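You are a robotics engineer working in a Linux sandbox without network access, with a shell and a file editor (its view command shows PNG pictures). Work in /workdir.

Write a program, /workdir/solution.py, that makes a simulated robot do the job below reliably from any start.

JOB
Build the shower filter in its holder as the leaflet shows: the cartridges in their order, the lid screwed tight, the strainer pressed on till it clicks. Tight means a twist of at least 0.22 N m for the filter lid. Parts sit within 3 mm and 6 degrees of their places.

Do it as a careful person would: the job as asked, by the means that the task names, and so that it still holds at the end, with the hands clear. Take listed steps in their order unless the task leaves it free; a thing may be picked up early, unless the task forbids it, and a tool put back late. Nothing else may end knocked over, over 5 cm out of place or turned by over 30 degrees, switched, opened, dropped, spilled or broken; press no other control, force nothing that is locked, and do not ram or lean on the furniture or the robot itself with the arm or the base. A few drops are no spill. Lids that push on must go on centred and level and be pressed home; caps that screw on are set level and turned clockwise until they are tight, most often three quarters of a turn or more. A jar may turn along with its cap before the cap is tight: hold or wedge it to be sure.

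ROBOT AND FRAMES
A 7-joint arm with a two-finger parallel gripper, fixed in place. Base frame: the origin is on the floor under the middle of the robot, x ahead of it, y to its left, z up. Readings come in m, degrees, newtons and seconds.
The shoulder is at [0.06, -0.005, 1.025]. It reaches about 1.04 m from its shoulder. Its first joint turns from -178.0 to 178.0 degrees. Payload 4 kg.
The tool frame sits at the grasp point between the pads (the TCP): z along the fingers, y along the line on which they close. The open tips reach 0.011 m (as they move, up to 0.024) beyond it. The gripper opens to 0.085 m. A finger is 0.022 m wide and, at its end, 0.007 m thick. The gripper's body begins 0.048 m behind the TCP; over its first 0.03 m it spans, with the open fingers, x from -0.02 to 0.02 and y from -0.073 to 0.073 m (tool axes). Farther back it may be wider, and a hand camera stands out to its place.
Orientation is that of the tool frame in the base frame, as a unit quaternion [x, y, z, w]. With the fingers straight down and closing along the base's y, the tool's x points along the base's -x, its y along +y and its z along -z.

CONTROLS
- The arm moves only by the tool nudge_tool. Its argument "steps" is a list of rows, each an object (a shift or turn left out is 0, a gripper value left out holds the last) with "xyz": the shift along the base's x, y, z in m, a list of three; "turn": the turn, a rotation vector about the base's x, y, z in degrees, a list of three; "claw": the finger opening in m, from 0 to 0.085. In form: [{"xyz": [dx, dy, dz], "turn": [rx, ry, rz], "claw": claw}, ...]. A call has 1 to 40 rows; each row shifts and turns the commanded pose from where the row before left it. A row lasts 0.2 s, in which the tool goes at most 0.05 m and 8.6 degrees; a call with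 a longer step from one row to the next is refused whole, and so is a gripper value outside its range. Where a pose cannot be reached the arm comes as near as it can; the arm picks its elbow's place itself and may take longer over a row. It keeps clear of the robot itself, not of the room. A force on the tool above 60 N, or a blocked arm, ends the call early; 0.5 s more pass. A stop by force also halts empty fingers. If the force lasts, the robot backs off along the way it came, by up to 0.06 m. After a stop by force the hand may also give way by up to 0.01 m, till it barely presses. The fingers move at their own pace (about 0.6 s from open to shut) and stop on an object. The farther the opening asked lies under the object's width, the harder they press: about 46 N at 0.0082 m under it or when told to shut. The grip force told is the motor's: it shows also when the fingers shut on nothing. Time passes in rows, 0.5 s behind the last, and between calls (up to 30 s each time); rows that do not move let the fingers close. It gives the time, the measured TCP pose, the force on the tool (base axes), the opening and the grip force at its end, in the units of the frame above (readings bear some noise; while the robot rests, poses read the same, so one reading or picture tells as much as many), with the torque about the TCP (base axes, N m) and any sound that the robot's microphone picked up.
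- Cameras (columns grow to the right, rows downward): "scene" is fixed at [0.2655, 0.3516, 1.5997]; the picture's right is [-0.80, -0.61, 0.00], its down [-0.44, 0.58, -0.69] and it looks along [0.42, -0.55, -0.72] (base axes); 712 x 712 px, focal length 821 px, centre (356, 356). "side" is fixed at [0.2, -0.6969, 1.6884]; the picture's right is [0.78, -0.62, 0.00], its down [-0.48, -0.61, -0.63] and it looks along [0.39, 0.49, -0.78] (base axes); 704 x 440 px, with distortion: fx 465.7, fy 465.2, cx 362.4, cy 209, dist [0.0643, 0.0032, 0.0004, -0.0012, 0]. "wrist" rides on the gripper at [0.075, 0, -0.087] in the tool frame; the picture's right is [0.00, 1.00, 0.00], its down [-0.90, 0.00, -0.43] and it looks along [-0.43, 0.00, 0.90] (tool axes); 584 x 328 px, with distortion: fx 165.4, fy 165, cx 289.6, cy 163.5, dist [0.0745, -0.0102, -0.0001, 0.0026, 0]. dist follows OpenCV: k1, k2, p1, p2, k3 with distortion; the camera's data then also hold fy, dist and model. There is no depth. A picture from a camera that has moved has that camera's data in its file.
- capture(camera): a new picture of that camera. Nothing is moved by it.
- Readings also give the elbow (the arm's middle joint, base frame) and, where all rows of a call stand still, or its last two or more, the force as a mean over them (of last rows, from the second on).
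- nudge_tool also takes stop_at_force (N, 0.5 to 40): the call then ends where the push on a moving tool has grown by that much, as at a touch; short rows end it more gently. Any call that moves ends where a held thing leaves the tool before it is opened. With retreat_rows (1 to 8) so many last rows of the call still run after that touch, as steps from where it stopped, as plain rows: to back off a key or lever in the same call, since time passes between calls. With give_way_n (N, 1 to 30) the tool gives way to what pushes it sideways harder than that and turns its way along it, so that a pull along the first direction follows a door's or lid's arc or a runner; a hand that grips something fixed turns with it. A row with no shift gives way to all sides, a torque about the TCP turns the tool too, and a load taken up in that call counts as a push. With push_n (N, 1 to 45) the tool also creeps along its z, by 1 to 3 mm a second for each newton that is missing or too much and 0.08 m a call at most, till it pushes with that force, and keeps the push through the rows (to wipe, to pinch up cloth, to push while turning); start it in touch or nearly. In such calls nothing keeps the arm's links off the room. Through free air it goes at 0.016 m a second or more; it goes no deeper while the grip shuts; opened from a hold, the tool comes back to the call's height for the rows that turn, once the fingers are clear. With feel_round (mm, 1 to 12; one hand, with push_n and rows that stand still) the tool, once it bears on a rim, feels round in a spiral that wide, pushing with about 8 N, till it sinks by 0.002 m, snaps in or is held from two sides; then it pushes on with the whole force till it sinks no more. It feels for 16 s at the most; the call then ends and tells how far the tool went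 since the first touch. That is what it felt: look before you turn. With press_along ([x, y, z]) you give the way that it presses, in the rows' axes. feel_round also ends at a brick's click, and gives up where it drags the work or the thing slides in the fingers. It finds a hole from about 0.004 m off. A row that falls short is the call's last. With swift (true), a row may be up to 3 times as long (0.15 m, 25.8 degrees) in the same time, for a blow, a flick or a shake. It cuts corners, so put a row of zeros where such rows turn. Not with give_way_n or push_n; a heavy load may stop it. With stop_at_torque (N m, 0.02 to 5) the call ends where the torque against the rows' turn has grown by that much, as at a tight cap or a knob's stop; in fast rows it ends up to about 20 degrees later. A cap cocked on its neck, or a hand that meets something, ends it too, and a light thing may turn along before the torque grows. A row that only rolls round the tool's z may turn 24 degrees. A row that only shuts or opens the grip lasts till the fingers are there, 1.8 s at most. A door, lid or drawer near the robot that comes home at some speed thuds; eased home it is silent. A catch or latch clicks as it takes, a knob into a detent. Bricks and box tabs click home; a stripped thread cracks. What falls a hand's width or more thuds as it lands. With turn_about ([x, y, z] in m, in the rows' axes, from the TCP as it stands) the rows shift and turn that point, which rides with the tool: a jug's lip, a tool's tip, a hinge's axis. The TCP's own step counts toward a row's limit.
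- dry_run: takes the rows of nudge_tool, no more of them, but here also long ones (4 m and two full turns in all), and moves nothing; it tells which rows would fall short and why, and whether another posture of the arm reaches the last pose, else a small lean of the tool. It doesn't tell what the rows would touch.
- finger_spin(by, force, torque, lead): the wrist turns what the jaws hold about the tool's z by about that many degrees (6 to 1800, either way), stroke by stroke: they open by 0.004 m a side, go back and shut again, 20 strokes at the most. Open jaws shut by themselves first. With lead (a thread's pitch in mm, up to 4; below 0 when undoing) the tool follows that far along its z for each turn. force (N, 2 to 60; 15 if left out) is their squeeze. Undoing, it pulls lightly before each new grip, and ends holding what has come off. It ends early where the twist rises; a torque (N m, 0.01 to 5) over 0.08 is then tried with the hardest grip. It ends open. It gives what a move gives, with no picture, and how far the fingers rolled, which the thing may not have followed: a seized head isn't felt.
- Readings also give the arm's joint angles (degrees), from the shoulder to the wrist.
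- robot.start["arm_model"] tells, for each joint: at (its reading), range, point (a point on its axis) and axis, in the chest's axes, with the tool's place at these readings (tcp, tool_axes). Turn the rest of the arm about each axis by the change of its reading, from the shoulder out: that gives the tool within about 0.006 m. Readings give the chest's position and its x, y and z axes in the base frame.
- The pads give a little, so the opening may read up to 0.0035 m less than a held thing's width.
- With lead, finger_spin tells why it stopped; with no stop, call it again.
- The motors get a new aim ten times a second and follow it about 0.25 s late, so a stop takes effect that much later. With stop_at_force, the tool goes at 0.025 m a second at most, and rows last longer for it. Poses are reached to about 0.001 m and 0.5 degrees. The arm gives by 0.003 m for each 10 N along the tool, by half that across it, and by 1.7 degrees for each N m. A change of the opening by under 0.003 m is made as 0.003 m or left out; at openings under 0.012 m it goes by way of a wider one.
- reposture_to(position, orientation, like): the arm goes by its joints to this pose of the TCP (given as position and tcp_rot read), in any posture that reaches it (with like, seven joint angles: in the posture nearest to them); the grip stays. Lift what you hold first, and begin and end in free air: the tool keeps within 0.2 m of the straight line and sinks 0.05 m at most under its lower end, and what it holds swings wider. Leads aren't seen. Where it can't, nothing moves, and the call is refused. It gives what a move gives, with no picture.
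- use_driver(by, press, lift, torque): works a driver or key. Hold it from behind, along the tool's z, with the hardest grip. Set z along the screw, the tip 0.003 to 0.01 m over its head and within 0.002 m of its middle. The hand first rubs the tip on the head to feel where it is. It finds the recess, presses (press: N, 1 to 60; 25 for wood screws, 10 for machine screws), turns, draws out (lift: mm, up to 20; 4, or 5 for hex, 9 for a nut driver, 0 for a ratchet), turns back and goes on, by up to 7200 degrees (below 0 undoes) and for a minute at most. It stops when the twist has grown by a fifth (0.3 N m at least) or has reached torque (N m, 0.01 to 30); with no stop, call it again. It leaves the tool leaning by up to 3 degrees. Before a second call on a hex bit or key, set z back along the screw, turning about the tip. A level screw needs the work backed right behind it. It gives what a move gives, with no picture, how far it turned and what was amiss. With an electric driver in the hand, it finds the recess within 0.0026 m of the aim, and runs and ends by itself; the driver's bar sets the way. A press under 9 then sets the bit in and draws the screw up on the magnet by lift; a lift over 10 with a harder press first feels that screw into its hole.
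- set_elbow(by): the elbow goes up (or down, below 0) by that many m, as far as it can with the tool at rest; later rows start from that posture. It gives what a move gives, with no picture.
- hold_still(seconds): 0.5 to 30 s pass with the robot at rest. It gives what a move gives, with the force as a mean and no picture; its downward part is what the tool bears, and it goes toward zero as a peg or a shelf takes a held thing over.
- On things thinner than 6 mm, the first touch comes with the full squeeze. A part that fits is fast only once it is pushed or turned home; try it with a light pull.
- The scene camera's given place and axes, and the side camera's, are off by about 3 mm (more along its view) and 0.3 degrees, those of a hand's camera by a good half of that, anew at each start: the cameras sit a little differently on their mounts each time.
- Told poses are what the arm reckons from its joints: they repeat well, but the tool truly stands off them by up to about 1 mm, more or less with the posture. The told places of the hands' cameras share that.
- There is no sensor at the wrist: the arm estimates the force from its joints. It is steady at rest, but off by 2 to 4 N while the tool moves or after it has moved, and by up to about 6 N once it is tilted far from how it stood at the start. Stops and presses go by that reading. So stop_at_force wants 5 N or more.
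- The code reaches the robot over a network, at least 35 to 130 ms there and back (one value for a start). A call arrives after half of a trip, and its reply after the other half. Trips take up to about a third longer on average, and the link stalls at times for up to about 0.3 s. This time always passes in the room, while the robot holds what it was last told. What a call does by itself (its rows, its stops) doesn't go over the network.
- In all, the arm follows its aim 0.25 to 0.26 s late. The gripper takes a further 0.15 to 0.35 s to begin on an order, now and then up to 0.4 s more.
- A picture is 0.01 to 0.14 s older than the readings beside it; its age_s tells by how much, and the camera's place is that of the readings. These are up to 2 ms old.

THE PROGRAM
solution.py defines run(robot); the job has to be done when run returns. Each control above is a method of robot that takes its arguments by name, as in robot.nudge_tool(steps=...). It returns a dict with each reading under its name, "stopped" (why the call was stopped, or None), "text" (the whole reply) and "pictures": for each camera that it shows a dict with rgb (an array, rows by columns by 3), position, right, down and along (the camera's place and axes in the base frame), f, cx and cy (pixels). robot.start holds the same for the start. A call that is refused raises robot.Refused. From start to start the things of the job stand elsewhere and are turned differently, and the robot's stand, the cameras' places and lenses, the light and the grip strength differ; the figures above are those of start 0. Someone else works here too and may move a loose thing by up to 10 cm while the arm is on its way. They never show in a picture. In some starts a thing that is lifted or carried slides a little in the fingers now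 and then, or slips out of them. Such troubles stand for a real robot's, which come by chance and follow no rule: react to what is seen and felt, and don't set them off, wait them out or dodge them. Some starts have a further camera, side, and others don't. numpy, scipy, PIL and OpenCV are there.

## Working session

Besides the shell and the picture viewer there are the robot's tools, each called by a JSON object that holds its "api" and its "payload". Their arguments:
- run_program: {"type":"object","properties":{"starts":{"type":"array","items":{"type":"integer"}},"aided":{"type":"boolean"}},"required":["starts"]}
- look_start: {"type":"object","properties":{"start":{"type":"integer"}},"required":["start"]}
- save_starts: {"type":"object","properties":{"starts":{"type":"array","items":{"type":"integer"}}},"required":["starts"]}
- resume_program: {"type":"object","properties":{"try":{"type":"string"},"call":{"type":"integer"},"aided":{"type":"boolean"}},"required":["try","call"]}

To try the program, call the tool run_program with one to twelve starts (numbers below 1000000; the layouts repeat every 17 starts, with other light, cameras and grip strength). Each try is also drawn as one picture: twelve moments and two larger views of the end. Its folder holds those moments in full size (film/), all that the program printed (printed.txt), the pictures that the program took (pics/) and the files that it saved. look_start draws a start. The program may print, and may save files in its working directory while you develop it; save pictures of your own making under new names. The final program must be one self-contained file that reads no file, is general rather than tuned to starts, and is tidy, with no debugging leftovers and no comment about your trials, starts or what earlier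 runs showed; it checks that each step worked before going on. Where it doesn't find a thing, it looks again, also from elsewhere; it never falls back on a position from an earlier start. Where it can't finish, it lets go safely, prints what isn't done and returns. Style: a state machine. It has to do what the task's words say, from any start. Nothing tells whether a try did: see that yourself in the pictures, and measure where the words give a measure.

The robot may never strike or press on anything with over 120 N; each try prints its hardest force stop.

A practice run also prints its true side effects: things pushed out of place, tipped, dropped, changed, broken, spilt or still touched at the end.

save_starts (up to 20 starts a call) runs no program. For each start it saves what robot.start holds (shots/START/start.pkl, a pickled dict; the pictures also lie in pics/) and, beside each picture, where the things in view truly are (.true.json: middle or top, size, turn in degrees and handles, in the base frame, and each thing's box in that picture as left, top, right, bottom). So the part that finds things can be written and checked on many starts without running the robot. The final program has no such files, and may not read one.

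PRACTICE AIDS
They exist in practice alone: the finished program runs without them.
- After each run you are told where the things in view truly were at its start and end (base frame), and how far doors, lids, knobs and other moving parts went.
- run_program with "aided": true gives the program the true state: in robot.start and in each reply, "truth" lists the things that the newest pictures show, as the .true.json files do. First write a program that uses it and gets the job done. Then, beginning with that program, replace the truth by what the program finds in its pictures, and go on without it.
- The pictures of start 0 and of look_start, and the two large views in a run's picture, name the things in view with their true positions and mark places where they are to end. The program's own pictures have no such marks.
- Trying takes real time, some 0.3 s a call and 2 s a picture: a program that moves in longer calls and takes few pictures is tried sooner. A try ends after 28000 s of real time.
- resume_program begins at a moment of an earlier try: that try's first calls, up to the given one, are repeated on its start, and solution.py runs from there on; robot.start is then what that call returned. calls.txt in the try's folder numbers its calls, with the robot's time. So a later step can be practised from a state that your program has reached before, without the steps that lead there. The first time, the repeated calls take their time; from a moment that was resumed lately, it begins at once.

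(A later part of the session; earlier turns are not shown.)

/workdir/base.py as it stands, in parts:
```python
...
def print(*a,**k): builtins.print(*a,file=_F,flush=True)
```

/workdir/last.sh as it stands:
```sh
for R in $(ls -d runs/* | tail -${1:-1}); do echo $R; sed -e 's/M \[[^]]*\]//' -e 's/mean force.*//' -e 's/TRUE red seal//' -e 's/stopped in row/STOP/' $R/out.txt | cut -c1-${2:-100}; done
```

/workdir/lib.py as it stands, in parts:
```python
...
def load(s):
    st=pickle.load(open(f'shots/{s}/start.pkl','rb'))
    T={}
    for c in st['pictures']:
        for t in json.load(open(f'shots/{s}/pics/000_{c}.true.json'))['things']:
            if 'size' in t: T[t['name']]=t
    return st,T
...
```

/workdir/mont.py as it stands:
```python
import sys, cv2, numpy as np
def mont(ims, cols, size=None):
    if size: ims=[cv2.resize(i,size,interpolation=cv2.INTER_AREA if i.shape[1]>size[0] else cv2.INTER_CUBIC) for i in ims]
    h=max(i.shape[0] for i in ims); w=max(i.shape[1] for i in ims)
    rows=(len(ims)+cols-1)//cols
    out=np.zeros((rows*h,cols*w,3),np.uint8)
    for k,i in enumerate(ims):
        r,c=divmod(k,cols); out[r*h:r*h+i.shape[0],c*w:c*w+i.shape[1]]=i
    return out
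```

```bash
cd /workdir; ./last.sh 1 400
```

```text
runs/015_start7
posture [ 19.9  10.1   2.8 116.   25.5  22.1 -38.3]
[22.3, 10.0, 5.6, 116.2, 23.6, 21.7, -36.3] 9.8
1 red s off w 0.0024 0.0 F [-0.1, -0.5, -0.1] z 0.8873 [0.674 0.104 0.818] 17 -90.0  
2 red s at w 0.0184 0.1 F [-1.7, -2.1, 0.2] z 0.8454 [0.674 0.104 0.818] 17 -90.0  
3 red s grip w 0.0044 44.3 F [-1.6, -2.0, 0.0] z 0.8453 [0.673 0.103 0.825] 2 -87.0  
4 red s up w 0.0044 43.9 F [-1.1, -1.2, -0.3] z 0.8659 [0.673 0.104 0.845] 2 -87.0  
6 red s over w 0.0044 44.1 F [-0.3, -0.2, 0.0] z 0.9704 [ 0.643 -0.055  0.95 ] 2 -128.0  
7 red s near w 0.0044 44.6 F [-0.9, -0.6, -0.9] z 0.8819 [ 0.643 -0.055  0.861] 2 -128.0  
8 red s down w 0.0044 44.6 F [-0.9, 0.3, 1.6] z 0.8742 [ 0.644 -0.054  0.853] 2 -128.0 STOP 4: the force on the tool  
9 red s open w 0.0136 0.1 F [0.0, -4.5, 0.4] z 0.8749 [ 0.643 -0.055  0.846] 10 -128.0  
10 red s away w 0.0139 0.1 F [-1.7, -0.3, -1.2] z 0.964 [ 0.643 -0.055  0.846] 9 -128.0  
13 white lifted w 0.0408 18.2 F [1.3, -0.7, -1.1] z 0.9887 [ 0.578 -0.304  0.97 ] 0 47.0  
16 white down 0.8771 w 0.0405 17.3 F [1.2, -0.4, 1.4] z 0.8777 [ 0.643 -0.055  0.86 ] 0 71.0 STOP 23: the force on the tool 
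17 white free w 0.0527 0.1 F [0.3, 0.2, -1.5] z 1.0205 [ 0.643 -0.055  0.859] 0 71.0  
20 black lifted w 0.0415 23.3 F [0.8, -0.3, -1.6] z 0.9887 [0.558 0.291 0.971] 0 -29.0  
23 black down 0.8971 w 0.0415 23.5 F [1.9, 1.0, 4.4] z 0.8971 [ 0.643 -0.055  0.879] 0 -64.0  
24 black free w 0.0527 0.1 F [0.6, -0.4, 0.6] z 1.0179 [ 0.643 -0.055  0.879] 0 -64.0  
27 orang lifted w 0.0411 19.3 F [0.4, 0.1, -0.5] z 0.9885 [ 0.55  -0.215  0.971] 0 163.0  
30 orang down 0.9171 w 0.0411 18.3 F [0.3, 0.9, 1.4] z 0.9176 [ 0.643 -0.056  0.9  ] 0 -179.0 STOP 15: the force on the tool 
31 orang free w 0.053 0.1 F [1.1, 0.8, -0.4] z 1.0204 [ 0.643 -0.056  0.899] 0 -179.0  
34 clear lifted w 0.0537 18.3 F [0.3, 0.2, -2.3] z 1.0307 [0.556 0.024 0.996] 0 -164.0  
37 clear down 0.9134 w 0.0537 18.2 F [1.3, 0.6, 0.0] z 0.9167 [ 0.643 -0.056  0.883] 0 -172.0 STOP 25: the force on the tool 
38 clear free w 0.0649 0.0 F [1.3, -1.1, -1.2] z 1.0205 [ 0.643 -0.055  0.883] 0 -172.0  
41 filte lifted w 0.0547 17.9 F [-0.1, -2.3, -1.7] z 0.9874 [ 0.609 -0.388  0.978] 0 -16.0  
44 filte down 0.9449 w 0.0547 18.9 F [-1.0, -0.3, 1.6] z 0.9449 [ 0.643 -0.056  0.935] 0 15.0 STOP 9: the force on the tool  
45 filte free w 0.068 0.2 F [-0.1, -0.5, -0.1] z 1.02 [ 0.643 -0.056  0.935] 0 15.0  
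47 filte at w 0.0711 0.0 F [-1.1, -1.3, 1.3] z 0.9457 [ 0.643 -0.056  0.935] 0 15.0  
48 filte spin w 0.0687 0.0 F [-0.2, -1.3, -0.4] z 0.9439 [ 0.643 -0.055  0.934] 0 15.0  {'fingers rolled': 360.0, 'strokes': 3}
191.8 None [0.12, -0.21, 0.08] [23.3, 56.3, 73.1, 64.9, 127.3, -90.8, -148.5]
49 filte spin w 0.0687 0.0 F [-0.1, -0.9, 1.2] z 0.9433 [ 0.643 -0.055  0.932] 0 15.0  {'fingers rolled': 360.0, 'strokes': 3}
223.9 None [0.22, -0.11, -0.05] [23.3, 57.1, 74.6, 64.6, 126.0, -91.9, -148.0]
50 filte spin w 0.0683 0.1 F [-0.7, -0.5, 1.2] z 0.9413 [ 0.643 -0.055  0.929] 0 6.0  {'fingers rolled': 730.0, 'strokes': 5}
284.0 None [0.08, -0.12, 0.05] [24.0, 58.6, 77.3, 64.4, 124.3, -93.1, -157.9]
51 filte free w 0.0683 0.0 F [0.4, 1.2, -1.4] z 1.0016 [ 0.643 -0.055  0.929] 0 6.0  
54 blue  lifted w 0.0275 39.0 F [0.9, -0.5, -0.9] z 0.9895 [ 0.735 -0.351  0.97 ] 0 70.0  
57 blue  down 0.9588 w 0.0275 38.2 F [1.4, -0.1, 1.7] z 0.9616 [ 0.642 -0.055  0.942] 0 92.0 STOP 7: the force on the tool  
58 blue  push 15 w 0.0275 38.6 F [-1.2, 1.8, 14.2] z 0.9612 [ 0.643 -0.056  0.942] 1 92.0  
59 blue  push 30 w 0.0275 47.1 F [-4.7, 0.8, 30.1] z 0.9579 [ 0.643 -0.056  0.941] 0 95.0  {'heard': 'snap'}
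60 blue  push 45 w 0.0275 46.6 F [-8.1, 3.3, 45.2] z 0.9579 [ 0.644 -0.056  0.941] 1 95.0  
61 blue  free w 0.0405 0.1 F [0.3, -1.1, -1.2] z 0.9932 [ 0.643 -0.055  0.941] 0 95.0  
```

```bash
cd /workdir && ls && cat kin.py base.py ph.py t.py lib.py
```

```text
base.py
kin.py
last.sh
lib.py
mont.py
ph.py
pics
proto.py
runs
shots
solution.py
start0
t.py
v
import numpy as np
from scipy.spatial.transform import Rotation as Rot
def rodr(k,a):
    K=np.array([[0,-k[2],k[1]],[k[2],0,-k[0]],[-k[1],k[0],0]])
    return np.eye(3)+np.sin(a)*K+(1-np.cos(a))*K@K
class Kin:
    def __init__(s,st):
        m=st['arm_model']; s.at=np.array(m['at']); s.rng=np.array(m['range'])
        C=np.array(st['chest axes']).T; c=np.array(st['chest position'])
        s.pt=np.array(m['point'])@C.T+c; s.ax=np.array(m['axis'])@C.T; s.ax/=np.linalg.norm(s.ax,axis=1)[:,None]
        s.tcp=C@m['tcp']+c; s.R0=C@np.array(m['tool_axes']).T
    def fk(s,q):
        R=np.eye(3); t=np.zeros(3); P=[];Ax=[]
        for i in range(7):
            P.append(R@s.pt[i]+t); Ax.append(R@s.ax[i])
            Ri=rodr(s.ax[i],np.radians(q[i]-s.at[i])); t=R@(s.pt[i]-Ri@s.pt[i])+t; R=R@Ri
        return R@s.tcp+t,R@s.R0,np.array(P),np.array(Ax)
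    def ik(s,p,Rt,q0,it=60):
        q=np.array(q0,float)
        for _ in range(it):
            x,R,P,Ax=s.fk(q)
            e=np.r_[p-x,0.3*Rot.from_matrix(Rt@R.T).as_rotvec()]
            if np.linalg.norm(e)<2e-4: return q
            J=np.vstack([np.cross(Ax,x-P).T,0.3*Ax.T]); W=np.diag([1,1,.15,1,1,1,1.])
            dq=np.degrees(W@J.T@np.linalg.solve(J@W@J.T+1e-4*np.eye(6),e))
            q=np.clip(q+dq*min(1,20/np.abs(dq).max()),s.rng[:,0],s.rng[:,1])
        return None
def hand(yaw,lean):
    return (Rot.from_euler('z',yaw,degrees=True)*Rot.from_euler('y',-lean,degrees=True)*Rot.from_quat([1,0,0,0]))
import numpy as np, cv2, pickle, time
from scipy.spatial.transform import Rotation as Rot
DOWN=Rot.from_quat([0,1,0,0])
def down(yaw): return Rot.from_euler('z',yaw,degrees=True)*DOWN
class A:
    def __init__(s,robot):
        s.r=robot; s.last=robot.start; s.log=[]; s.T={}; s.upd(robot.start)
    def upd(s,o):
        s.last=o if 'position' in o else s.last
        tr=o.get('truth')
        if tr:
            if isinstance(tr,dict): tr=tr.get('things',tr)
            for t in tr: s.T[t['name']]=t
        return o
    @property
    def p(s): return np.array(s.last['position'])
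    @property
    def R(s): return Rot.from_quat(s.last['tcp_rot'])
    def show(s,tag):
        o=s.last; print(tag,'t',o.get('t'),'p',o['position'],'q',o['tcp_rot'],'F',o['force'],'M',o['ft_torque'],'w',o['gripper_width'],o['gripper_force'],'stop',o['stopped'], {k:o[k] for k in o if k not in ('t','position','tcp_rot','force','ft_torque','gripper_width','gripper_force','stopped','text','pictures','truth','joint angles','elbow','chest position','chest axes','arm_model')})
    def nudge(s,steps,**k): return s.upd(s.r.nudge_tool(steps=steps,**k))
    def go(s,p=None,R=None,claw=None,step=0.04,astep=8,**k):
        d=np.zeros(3) if p is None else np.array(p)-s.p
        rv=np.zeros(3) if R is None else (R*s.R.inv()).as_rotvec(degrees=True)
        n=int(max(1,np.ceil(np.linalg.norm(d)/step),np.ceil(np.linalg.norm(rv)/astep)))
        rows=[{'xyz':(d/n).tolist(),'turn':(rv/n).tolist()} for _ in range(n)]
        if claw is not None: rows[0]['claw']=claw
        for i in range(0,n,40): o=s.nudge(rows[i:i+40],**k)
        return o
    def claw(s,w): return s.nudge([{'claw':w}])
    def pic(s,tag,cam='wrist'):
        o=s.upd(s.r.capture(camera=cam)); p=dict(o['pictures'][cam]); p['tcp']=s.last['position']; p['q']=s.last['tcp_rot']; p['truth']=dict(s.T); p['w']=s.last['gripper_width']
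        s.log.append((tag,p)); return p
    def save(s): pickle.dump(s.log,open('log.pkl','wb'))
def posture(a,k,p,R):
    az=np.degrees(np.arctan2(p[1],p[0]-.06))
    M=R.as_matrix(); yaw=np.degrees(np.arctan2(M[0,1],-M[1,1]))
    best=None
    for j5 in (0,60,-60):
        q=k.ik(np.array(p),M,[az,30,0,80,j5,60,np.clip((yaw-az+180)%360-180,-170,170)])
        if q is not None: break
    print('posture',np.round(q,1) if q is not None else None)
    o=a.upd(a.r.reposture_to(position=list(map(float,p)),orientation=R.as_quat().tolist(),like=q.tolist()))
    print(o['joint angles'],o['t'])
import builtins
_F=open('out.txt','w')
def print(*a,**k): builtins.print(*a,file=_F,flush=True)
def ext(w): return 0.011+np.sqrt(.0571**2-(.0376-(.085-w)/2)**2)-.043
def corner(R,w):
    M=R.as_matrix(); return M[:,2]*ext(w)-M[:,0]*.011
def tr(a,n,cam='wrist'):
    a.pic(n,cam); t=a.T[n]; print('   TRUE',n,t['centre'],t['tilt'],t['yaw'],t['foot_top_z'])
def brief(a,tag):
    o=a.last; print(tag,o['t'],o['position'],'F',o['force'],'M',o['ft_torque'],'w',o['gripper_width'],o['gripper_force'],o['stopped'] or '',*[f'{k}={o[k]}' for k in o if k not in ('t','position','tcp_rot','force','ft_torque','gripper_width','gripper_force','stopped','text','pictures','truth','joint angles','elbow','chest position','chest axes','arm_model') and not k.startswith('joints allow')])
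def rolled(psi,phi,side=1,pitch=0):
    u=np.array([np.cos(np.radians(psi)),np.sin(np.radians(psi)),0])
    R=Rot.from_rotvec(np.cross(u,[0,0,1.])*phi,degrees=True)*hand(psi+90*side,pitch)
    return R,u
def settle(a,g,n=3):
    for _ in range(n):
        if np.linalg.norm(a.p-g)<.0003: break
        a.nudge([{'xyz':(g-a.p).tolist()},{}])
def U(y): return np.array([np.cos(np.radians(y)),np.sin(np.radians(y)),0])
def run(robot):
    a=A(robot); k=Kin(robot.start)
    f=np.array(a.T['filter foot']['centre']); n='red seal'
    def look():
        a.pic(n); return np.array(a.T[n]['centre'])
    def res(tag): 
        o=a.last; ex={k:o[k] for k in o if k not in ('t','position','tcp_rot','force','ft_torque','gripper_width','gripper_force','stopped','text','pictures','truth','joint angles','elbow','chest position','chest axes','arm_model','mean force') and not k.startswith(('joints allow','stopped'))}
        c=look(); print(len(a.log)-1,n[:5],tag,'w',o['gripper_width'],o['gripper_force'],'F',o['force'],'z',o['position'][2],c,a.T[n]['tilt'],a.T[n]['yaw'],(o['stopped'] or '')[:40],ex or ''); a.save(); return c
    posture(a,k,[.55,.1,1.0],hand(0,35))
    R2=hand(-50,35); u=-U(-50); c0=np.array(a.T[n]['centre'])
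    a.go(c0+[0,0,.06],R2,claw=.003); c=look()
    P=lambda r,z: np.array([c0[0],c0[1],z])+u*r-corner(R2,.003)
    a.go(P(.016,.828)); settle(a,P(.016,.828)); a.go(P(.016,.8195),step=.004,stop_at_force=8)
    for r,z in [(.022,.8195),(.026,.817),(.029,.815)]: a.go(P(r,z),step=.003)
    a.go(P(.022,.825)); a.go(P(.01,.86)); c=res('off')
    R1=hand(40,45)
    g=np.array([c[0],c[1],.8200])-u*.0245-corner(R1,.005)
    a.go(g+[0,0,.03],R1,claw=.018); settle(a,g+[0,0,.02]); a.go(g,step=.004,stop_at_force=8); res('at'); a.claw(.001); res('grip')
    a.go(g+[0,0,.02],step=.005); c=res('up')
    if c[2]<.83: return
    a.go(g+[0,0,.125]); a.go(None,hand(0,45)); c=look(); h=a.p+(f-c)*[1,1,0]; a.go(h); settle(a,h); c=res('over'); h=a.p+(f-c)*[1,1,0]
    h[2]=g[2]+.029; a.go(h+[0,0,.008],stop_at_force=8); settle(a,h+[0,0,.008]); res('near'); a.go(h-[0,0,.002],step=.003,stop_at_force=5); res('down'); a.claw(.014); res('open'); a.go(a.p+[0,0,.09]); res('away')
    L=35
    for n,w,zc,sq,zb,seat in [('white filter cartridge',.041,.811,.004,.808,.849),('black filter cartridge',.041,.811,.004,.808,.869),('orange filter cartridge',.041,.811,.004,.808,.889),('clear sleeve',.053,.855,.003,.808,.843),('filter lid',.056,.812,.005,.808,.918),('blue strainer',.028,.8105,.009,.808,.93)]:
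        c=np.array(a.T[n]['centre']); yaw=np.degrees(np.arctan2(c[1],c[0]-.06)); R=hand(yaw,L)
        a.go([a.p[0],a.p[1],1.03]); a.go([c[0],c[1],1.0],R,claw=min(.085,w+.025)); c=look()
        g=np.array([c[0],c[1],zc])-corner(R,w)-U(yaw)*.001
        a.go(g+[0,0,.04]); c=look(); g=np.array([c[0],c[1],zc])-corner(R,w)-U(yaw)*.001; a.go(g)
        a.claw(w-sq); zt=g[2]+(.96-zb)
        a.go([g[0],g[1],zt]); res('lifted')
        yaw=np.degrees(np.arctan2(f[1],f[0]-.06)); R=hand(yaw,L)
        h=np.array([f[0],f[1],zc+seat-zb])-corner(R,w)-U(yaw)*.001
        a.go([h[0],h[1],zt],R); c=look(); h[:2]=(a.p+f-c)[:2]; settle(a,np.array([h[0],h[1],zt])); look()
        a.go(h-[0,0,.003],stop_at_force=6,step=.005); res('down %.4f'%h[2])
        if n=='blue strainer':
            for F in (15,30,45): a.nudge([{}]*8,push_n=F,press_along=[0,0,-1]); res('push %d'%F)
        a.claw(w+.012); a.go([a.p[0],a.p[1],1.02]); res('free')
        if n=='filter lid':
            a.go([f[0],f[1],1.0],hand(yaw,0),claw=.07); c=look(); a.go([f[0],f[1],.9245+ext(.055)]); res('at')
            for i in range(3):
                o=a.upd(robot.finger_spin(by=360 if i<2 else 1080,force=20,torque=.3,lead=2)); res('spin'); print(o['t'],o['stopped'],o['ft_torque'],o['joint angles'])
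                if o['stopped']: break
            a.go(a.p+[0,0,.06],claw=.07); res('free')
    a.pic('end','scene'); a.save()
import pickle, json, numpy as np, cv2, glob
from mont import mont
def load(s):
    st=pickle.load(open(f'shots/{s}/start.pkl','rb'))
    T={}
    for c in st['pictures']:
        for t in json.load(open(f'shots/{s}/pics/000_{c}.true.json'))['things']:
            if 'size' in t: T[t['name']]=t
    return st,T
def proj(p,X):
    X=np.asarray(X,float)-np.asarray(p['position'])
    z=X@np.asarray(p['along']); x=X@np.asarray(p['right'])/z; y=X@np.asarray(p['down'])/z
    if 'dist' in p:
        k1,k2,p1,p2,k3=p['dist']; r2=x*x+y*y; g=1+k1*r2+k2*r2*r2+k3*r2**3
        x,y=x*g+2*p1*x*y+p2*(r2+2*x*x), y*g+p1*(r2+2*y*y)+2*p2*x*y
    return np.stack([p['cx']+p['f']*x,p['cy']+p.get('fy',p['f'])*y],-1)
def sideview(p,c,z0,z1,half=.035,ppm=8000):
    c=np.array(c,float); d=c-p['position']; d[2]=0; d/=np.linalg.norm(d); u=np.array([d[1],-d[0],0])
    U,Z=np.meshgrid(np.arange(-half,half,1/ppm),np.arange(z1,z0,-1/ppm))
    X=c*[1,1,0]+U[...,None]*u+Z[...,None]*np.array([0,0,1.])
    uv=proj(p,X).astype(np.float32)
    im=cv2.remap(p['rgb'][...,::-1].copy(),uv[...,0],uv[...,1],cv2.INTER_CUBIC)
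    im=np.clip(im*1.4,0,255).astype(np.uint8)
    for z in np.arange(np.ceil(z0*200)/200,z1,.005):
        r=int(round((z1-z)*ppm)); 
        for x in np.arange(-half,half,.005): cv2.circle(im,(int(round((x+half)*ppm)),r),1,(0,255,255) if abs(x)>1e-6 else (0,0,255),-1)
        cv2.putText(im,'%.0f'%(z*1000),(0,r+4),0,.4,(255,255,255))
    return im
```

```bash
cd /workdir && ls runs shots/0 shots/0/pics; cat shots/0/pics/*scene.true.json | head -c 6000; cat last.sh mont.py
```

```text
runs:
002_start7
003_start4
004_start7
005_start7
006_start7
007_start7
008_start13
009_start11
009_start12
009_start13
009_start15
010_start15
011_start15
012_start15
013_start15
014_start15
015_start7

shots/0:
pics
start.pkl

shots/0/pics:
000_scene.json
000_scene.png
000_scene.true.json
000_side.json
000_side.png
000_side.true.json
000_wrist.json
000_wrist.png
000_wrist.true.json
{"time_s": 0.0, "things": [{"name": "red seal", "centre": [0.725, -0.13, 0.819], "size": [0.056, 0.054, 0.005], "yaw": -97.0, "tilt": 0, "foot_top_z": [0.817, 0.822], "box": [275, 384, 319, 420]}, {"name": "white filter cartridge", "centre": [0.581, -0.333, 0.818], "size": [0.042, 0.04, 0.02], "yaw": 26.0, "tilt": 0, "foot_top_z": [0.808, 0.828], "box": [464, 343, 498, 376]}, {"name": "black filter cartridge", "centre": [0.673, 0.123, 0.818], "size": [0.042, 0.04, 0.02], "yaw": -164.0, "tilt": 0, "foot_top_z": [0.808, 0.828], "box": [157, 550, 201, 595]}, {"name": "orange filter cartridge", "centre": [0.642, -0.636, 0.818], "size": [0.042, 0.04, 0.02], "yaw": 112.0, "tilt": 0, "foot_top_z": [0.808, 0.828], "box": [535, 214, 565, 240]}, {"name": "clear sleeve", "centre": [0.748, 0.105, 0.844], "size": [0.054, 0.052, 0.073], "yaw": -113.0, "tilt": 0, "foot_top_z": [0.808, 0.881], "box": [106, 469, 169, 548]}, {"name":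 "filter lid", "centre": [0.593, -0.223, 0.825], "size": [0.053, 0.053, 0.034], "yaw": 74.0, "tilt": 0, "foot_top_z": [0.808, 0.842], "box": [404, 385, 449, 425]}, {"name": "blue strainer", "centre": [0.669, -0.346, 0.816], "size": [0.028, 0.028, 0.017], "yaw": 79.0, "tilt": 0, "foot_top_z": [0.808, 0.825], "box": [420, 314, 441, 337]}, {"name": "filter foot", "centre": [0.668, -0.275, 0.868], "size": [0.058, 0.058, 0.12], "yaw": -96.0, "tilt": 0, "foot_top_z": [0.808, 0.928], "box": [379, 290, 424, 366]}, {"name": "filter work board", "centre": [0.653, -0.273, 0.812], "size": [0.86, 0.236, 0.024], "yaw": -96.0, "tilt": 0, "foot_top_z": [0.8, 0.824], "box": [82, 193, 653, 657]}]}for R in $(ls -d runs/* | tail -${1:-1}); do echo $R; sed -e 's/M \[[^]]*\]//' -e 's/mean force.*//' -e 's/TRUE red seal//' -e 's/stopped in row/STOP/' $R/out.txt | cut -c1-${2:-100}; done
import sys, cv2, numpy as np
def mont(ims, cols, size=None):
    if size: ims=[cv2.resize(i,size,interpolation=cv2.INTER_AREA if i.shape[1]>size[0] else cv2.INTER_CUBIC) for i in ims]
    h=max(i.shape[0] for i in ims); w=max(i.shape[1] for i in ims)
    rows=(len(ims)+cols-1)//cols
    out=np.zeros((rows*h,cols*w,3),np.uint8)
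    for k,i in enumerate(ims):
        r,c=divmod(k,cols); out[r*h:r*h+i.shape[0],c*w:c*w+i.shape[1]]=i
    return out
```

```bash
cd /workdir && python -c "
from lib import *
ims=[];w=[]
for s in range(17):
    st,T=load(s); ims.append(st['pictures']['scene']['rgb'][...,::-1]); w.append(st['pictures']['wrist']['rgb'][...,::-1])
    print(s,list(st['pictures']),st['position'],np.round(st['pictures']['scene']['position'],2),st['pictures']['scene']['rgb'].shape,round(st['pictures']['scene']['f']),st['pictures']['wrist']['rgb'].shape,round(st['pictures']['wrist']['f']),st['chest position'])
cv2.imwrite('v/a.png',mont(ims[:6],3,(640,640)))
cv2.imwrite('v/b.png',mont(w[:12],3))
"
```

```text
0 ['scene', 'wrist', 'side'] [0.4264, -0.1721, 1.1373] [0.27 0.35 1.6 ] (712, 712, 3) 821 (328, 584, 3) 165 [0.0001, -0.0, 1.0247]
1 ['scene', 'wrist', 'side'] [0.4339, -0.3223, 1.0728] [0.19 0.43 1.56] (712, 712, 3) 731 (328, 584, 3) 165 [-0.0002, 0.0001, 1.0248]
2 ['scene', 'wrist', 'side'] [0.4518, 0.0854, 1.1245] [0.06 0.43 1.52] (712, 712, 3) 879 (328, 584, 3) 165 [0.0001, 0.0001, 1.0247]
3 ['scene', 'wrist', 'side'] [0.2665, -0.2653, 1.1304] [-0.1   0.63  1.8 ] (712, 712, 3) 970 (328, 584, 3) 165 [0.0001, 0.0002, 1.0248]
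4 ['scene', 'wrist', 'side'] [0.3759, 0.0145, 1.1619] [ 0.04 -0.84  1.99] (712, 712, 3) 978 (328, 584, 3) 165 [0.0, -0.0, 1.0248]
5 ['scene', 'wrist', 'side'] [0.3758, 0.0207, 1.1537] [ 0.13 -0.66  1.64] (712, 712, 3) 816 (328, 584, 3) 165 [0.0001, -0.0, 1.0247]
6 ['scene', 'wrist', 'side'] [0.3894, 0.245, 1.1401] [-0.03 -0.66  2.01] (712, 712, 3) 975 (328, 584, 3) 165 [0.0001, 0.0, 1.0249]
7 ['scene', 'wrist', 'side'] [0.3754, 0.0315, 1.1441] [ 0.15 -0.69  1.45] (712, 712, 3) 653 (328, 584, 3) 165 [0.0001, -0.0, 1.0248]
8 ['scene', 'wrist', 'side'] [0.4601, 0.0012, 1.0811] [ 0.02 -0.8   1.49] (712, 712, 3) 734 (328, 584, 3) 165 [0.0, -0.0, 1.0249]
9 ['scene', 'wrist', 'side'] [0.4544, -0.0705, 1.0913] [ 0.3  -0.67  1.56] (712, 712, 3) 728 (328, 584, 3) 165 [-0.0, 0.0, 1.0248]
10 ['scene', 'wrist', 'side'] [0.4386, -0.0716, 1.144] [-0.13  0.64  1.85] (712, 712, 3) 978 (328, 584, 3) 165 [-0.0002, 0.0001, 1.0247]
11 ['scene', 'wrist', 'side'] [0.4509, -0.0902, 1.1203] [0.2  0.47 1.7 ] (712, 712, 3) 862 (328, 584, 3) 165 [0.0001, -0.0001, 1.0249]
12 ['scene', 'wrist', 'side'] [0.4294, 0.0167, 1.0926] [-0.23  1.06  1.93] (712, 712, 3) 978 (328, 584, 3) 165 [-0.0002, -0.0001, 1.0249]
13 ['scene', 'wrist', 'side'] [0.3602, 0.1074, 1.1798] [ 0.1  -0.5   1.67] (712, 712, 3) 705 (328, 584, 3) 165 [-0.0002, -0.0001, 1.0247]
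14 ['scene', 'wrist', 'side'] [0.3677, -0.2758, 1.1549] [-0.07  0.69  1.75] (712, 712, 3) 978 (328, 584, 3) 165 [-0.0, 0.0001, 1.0247]
15 ['scene', 'wrist', 'side'] [0.3763, -0.0026, 1.1388] [ 0.2  -0.96  1.82] (712, 712, 3) 978 (328, 584, 3) 165 [0.0001, 0.0, 1.0248]
16 ['scene', 'wrist', 'side'] [0.4596, 0.0072, 1.0767] [ 0.13 -0.67  1.56] (712, 712, 3) 727 (328, 584, 3) 165 [-0.0001, 0.0001, 1.0248]
```

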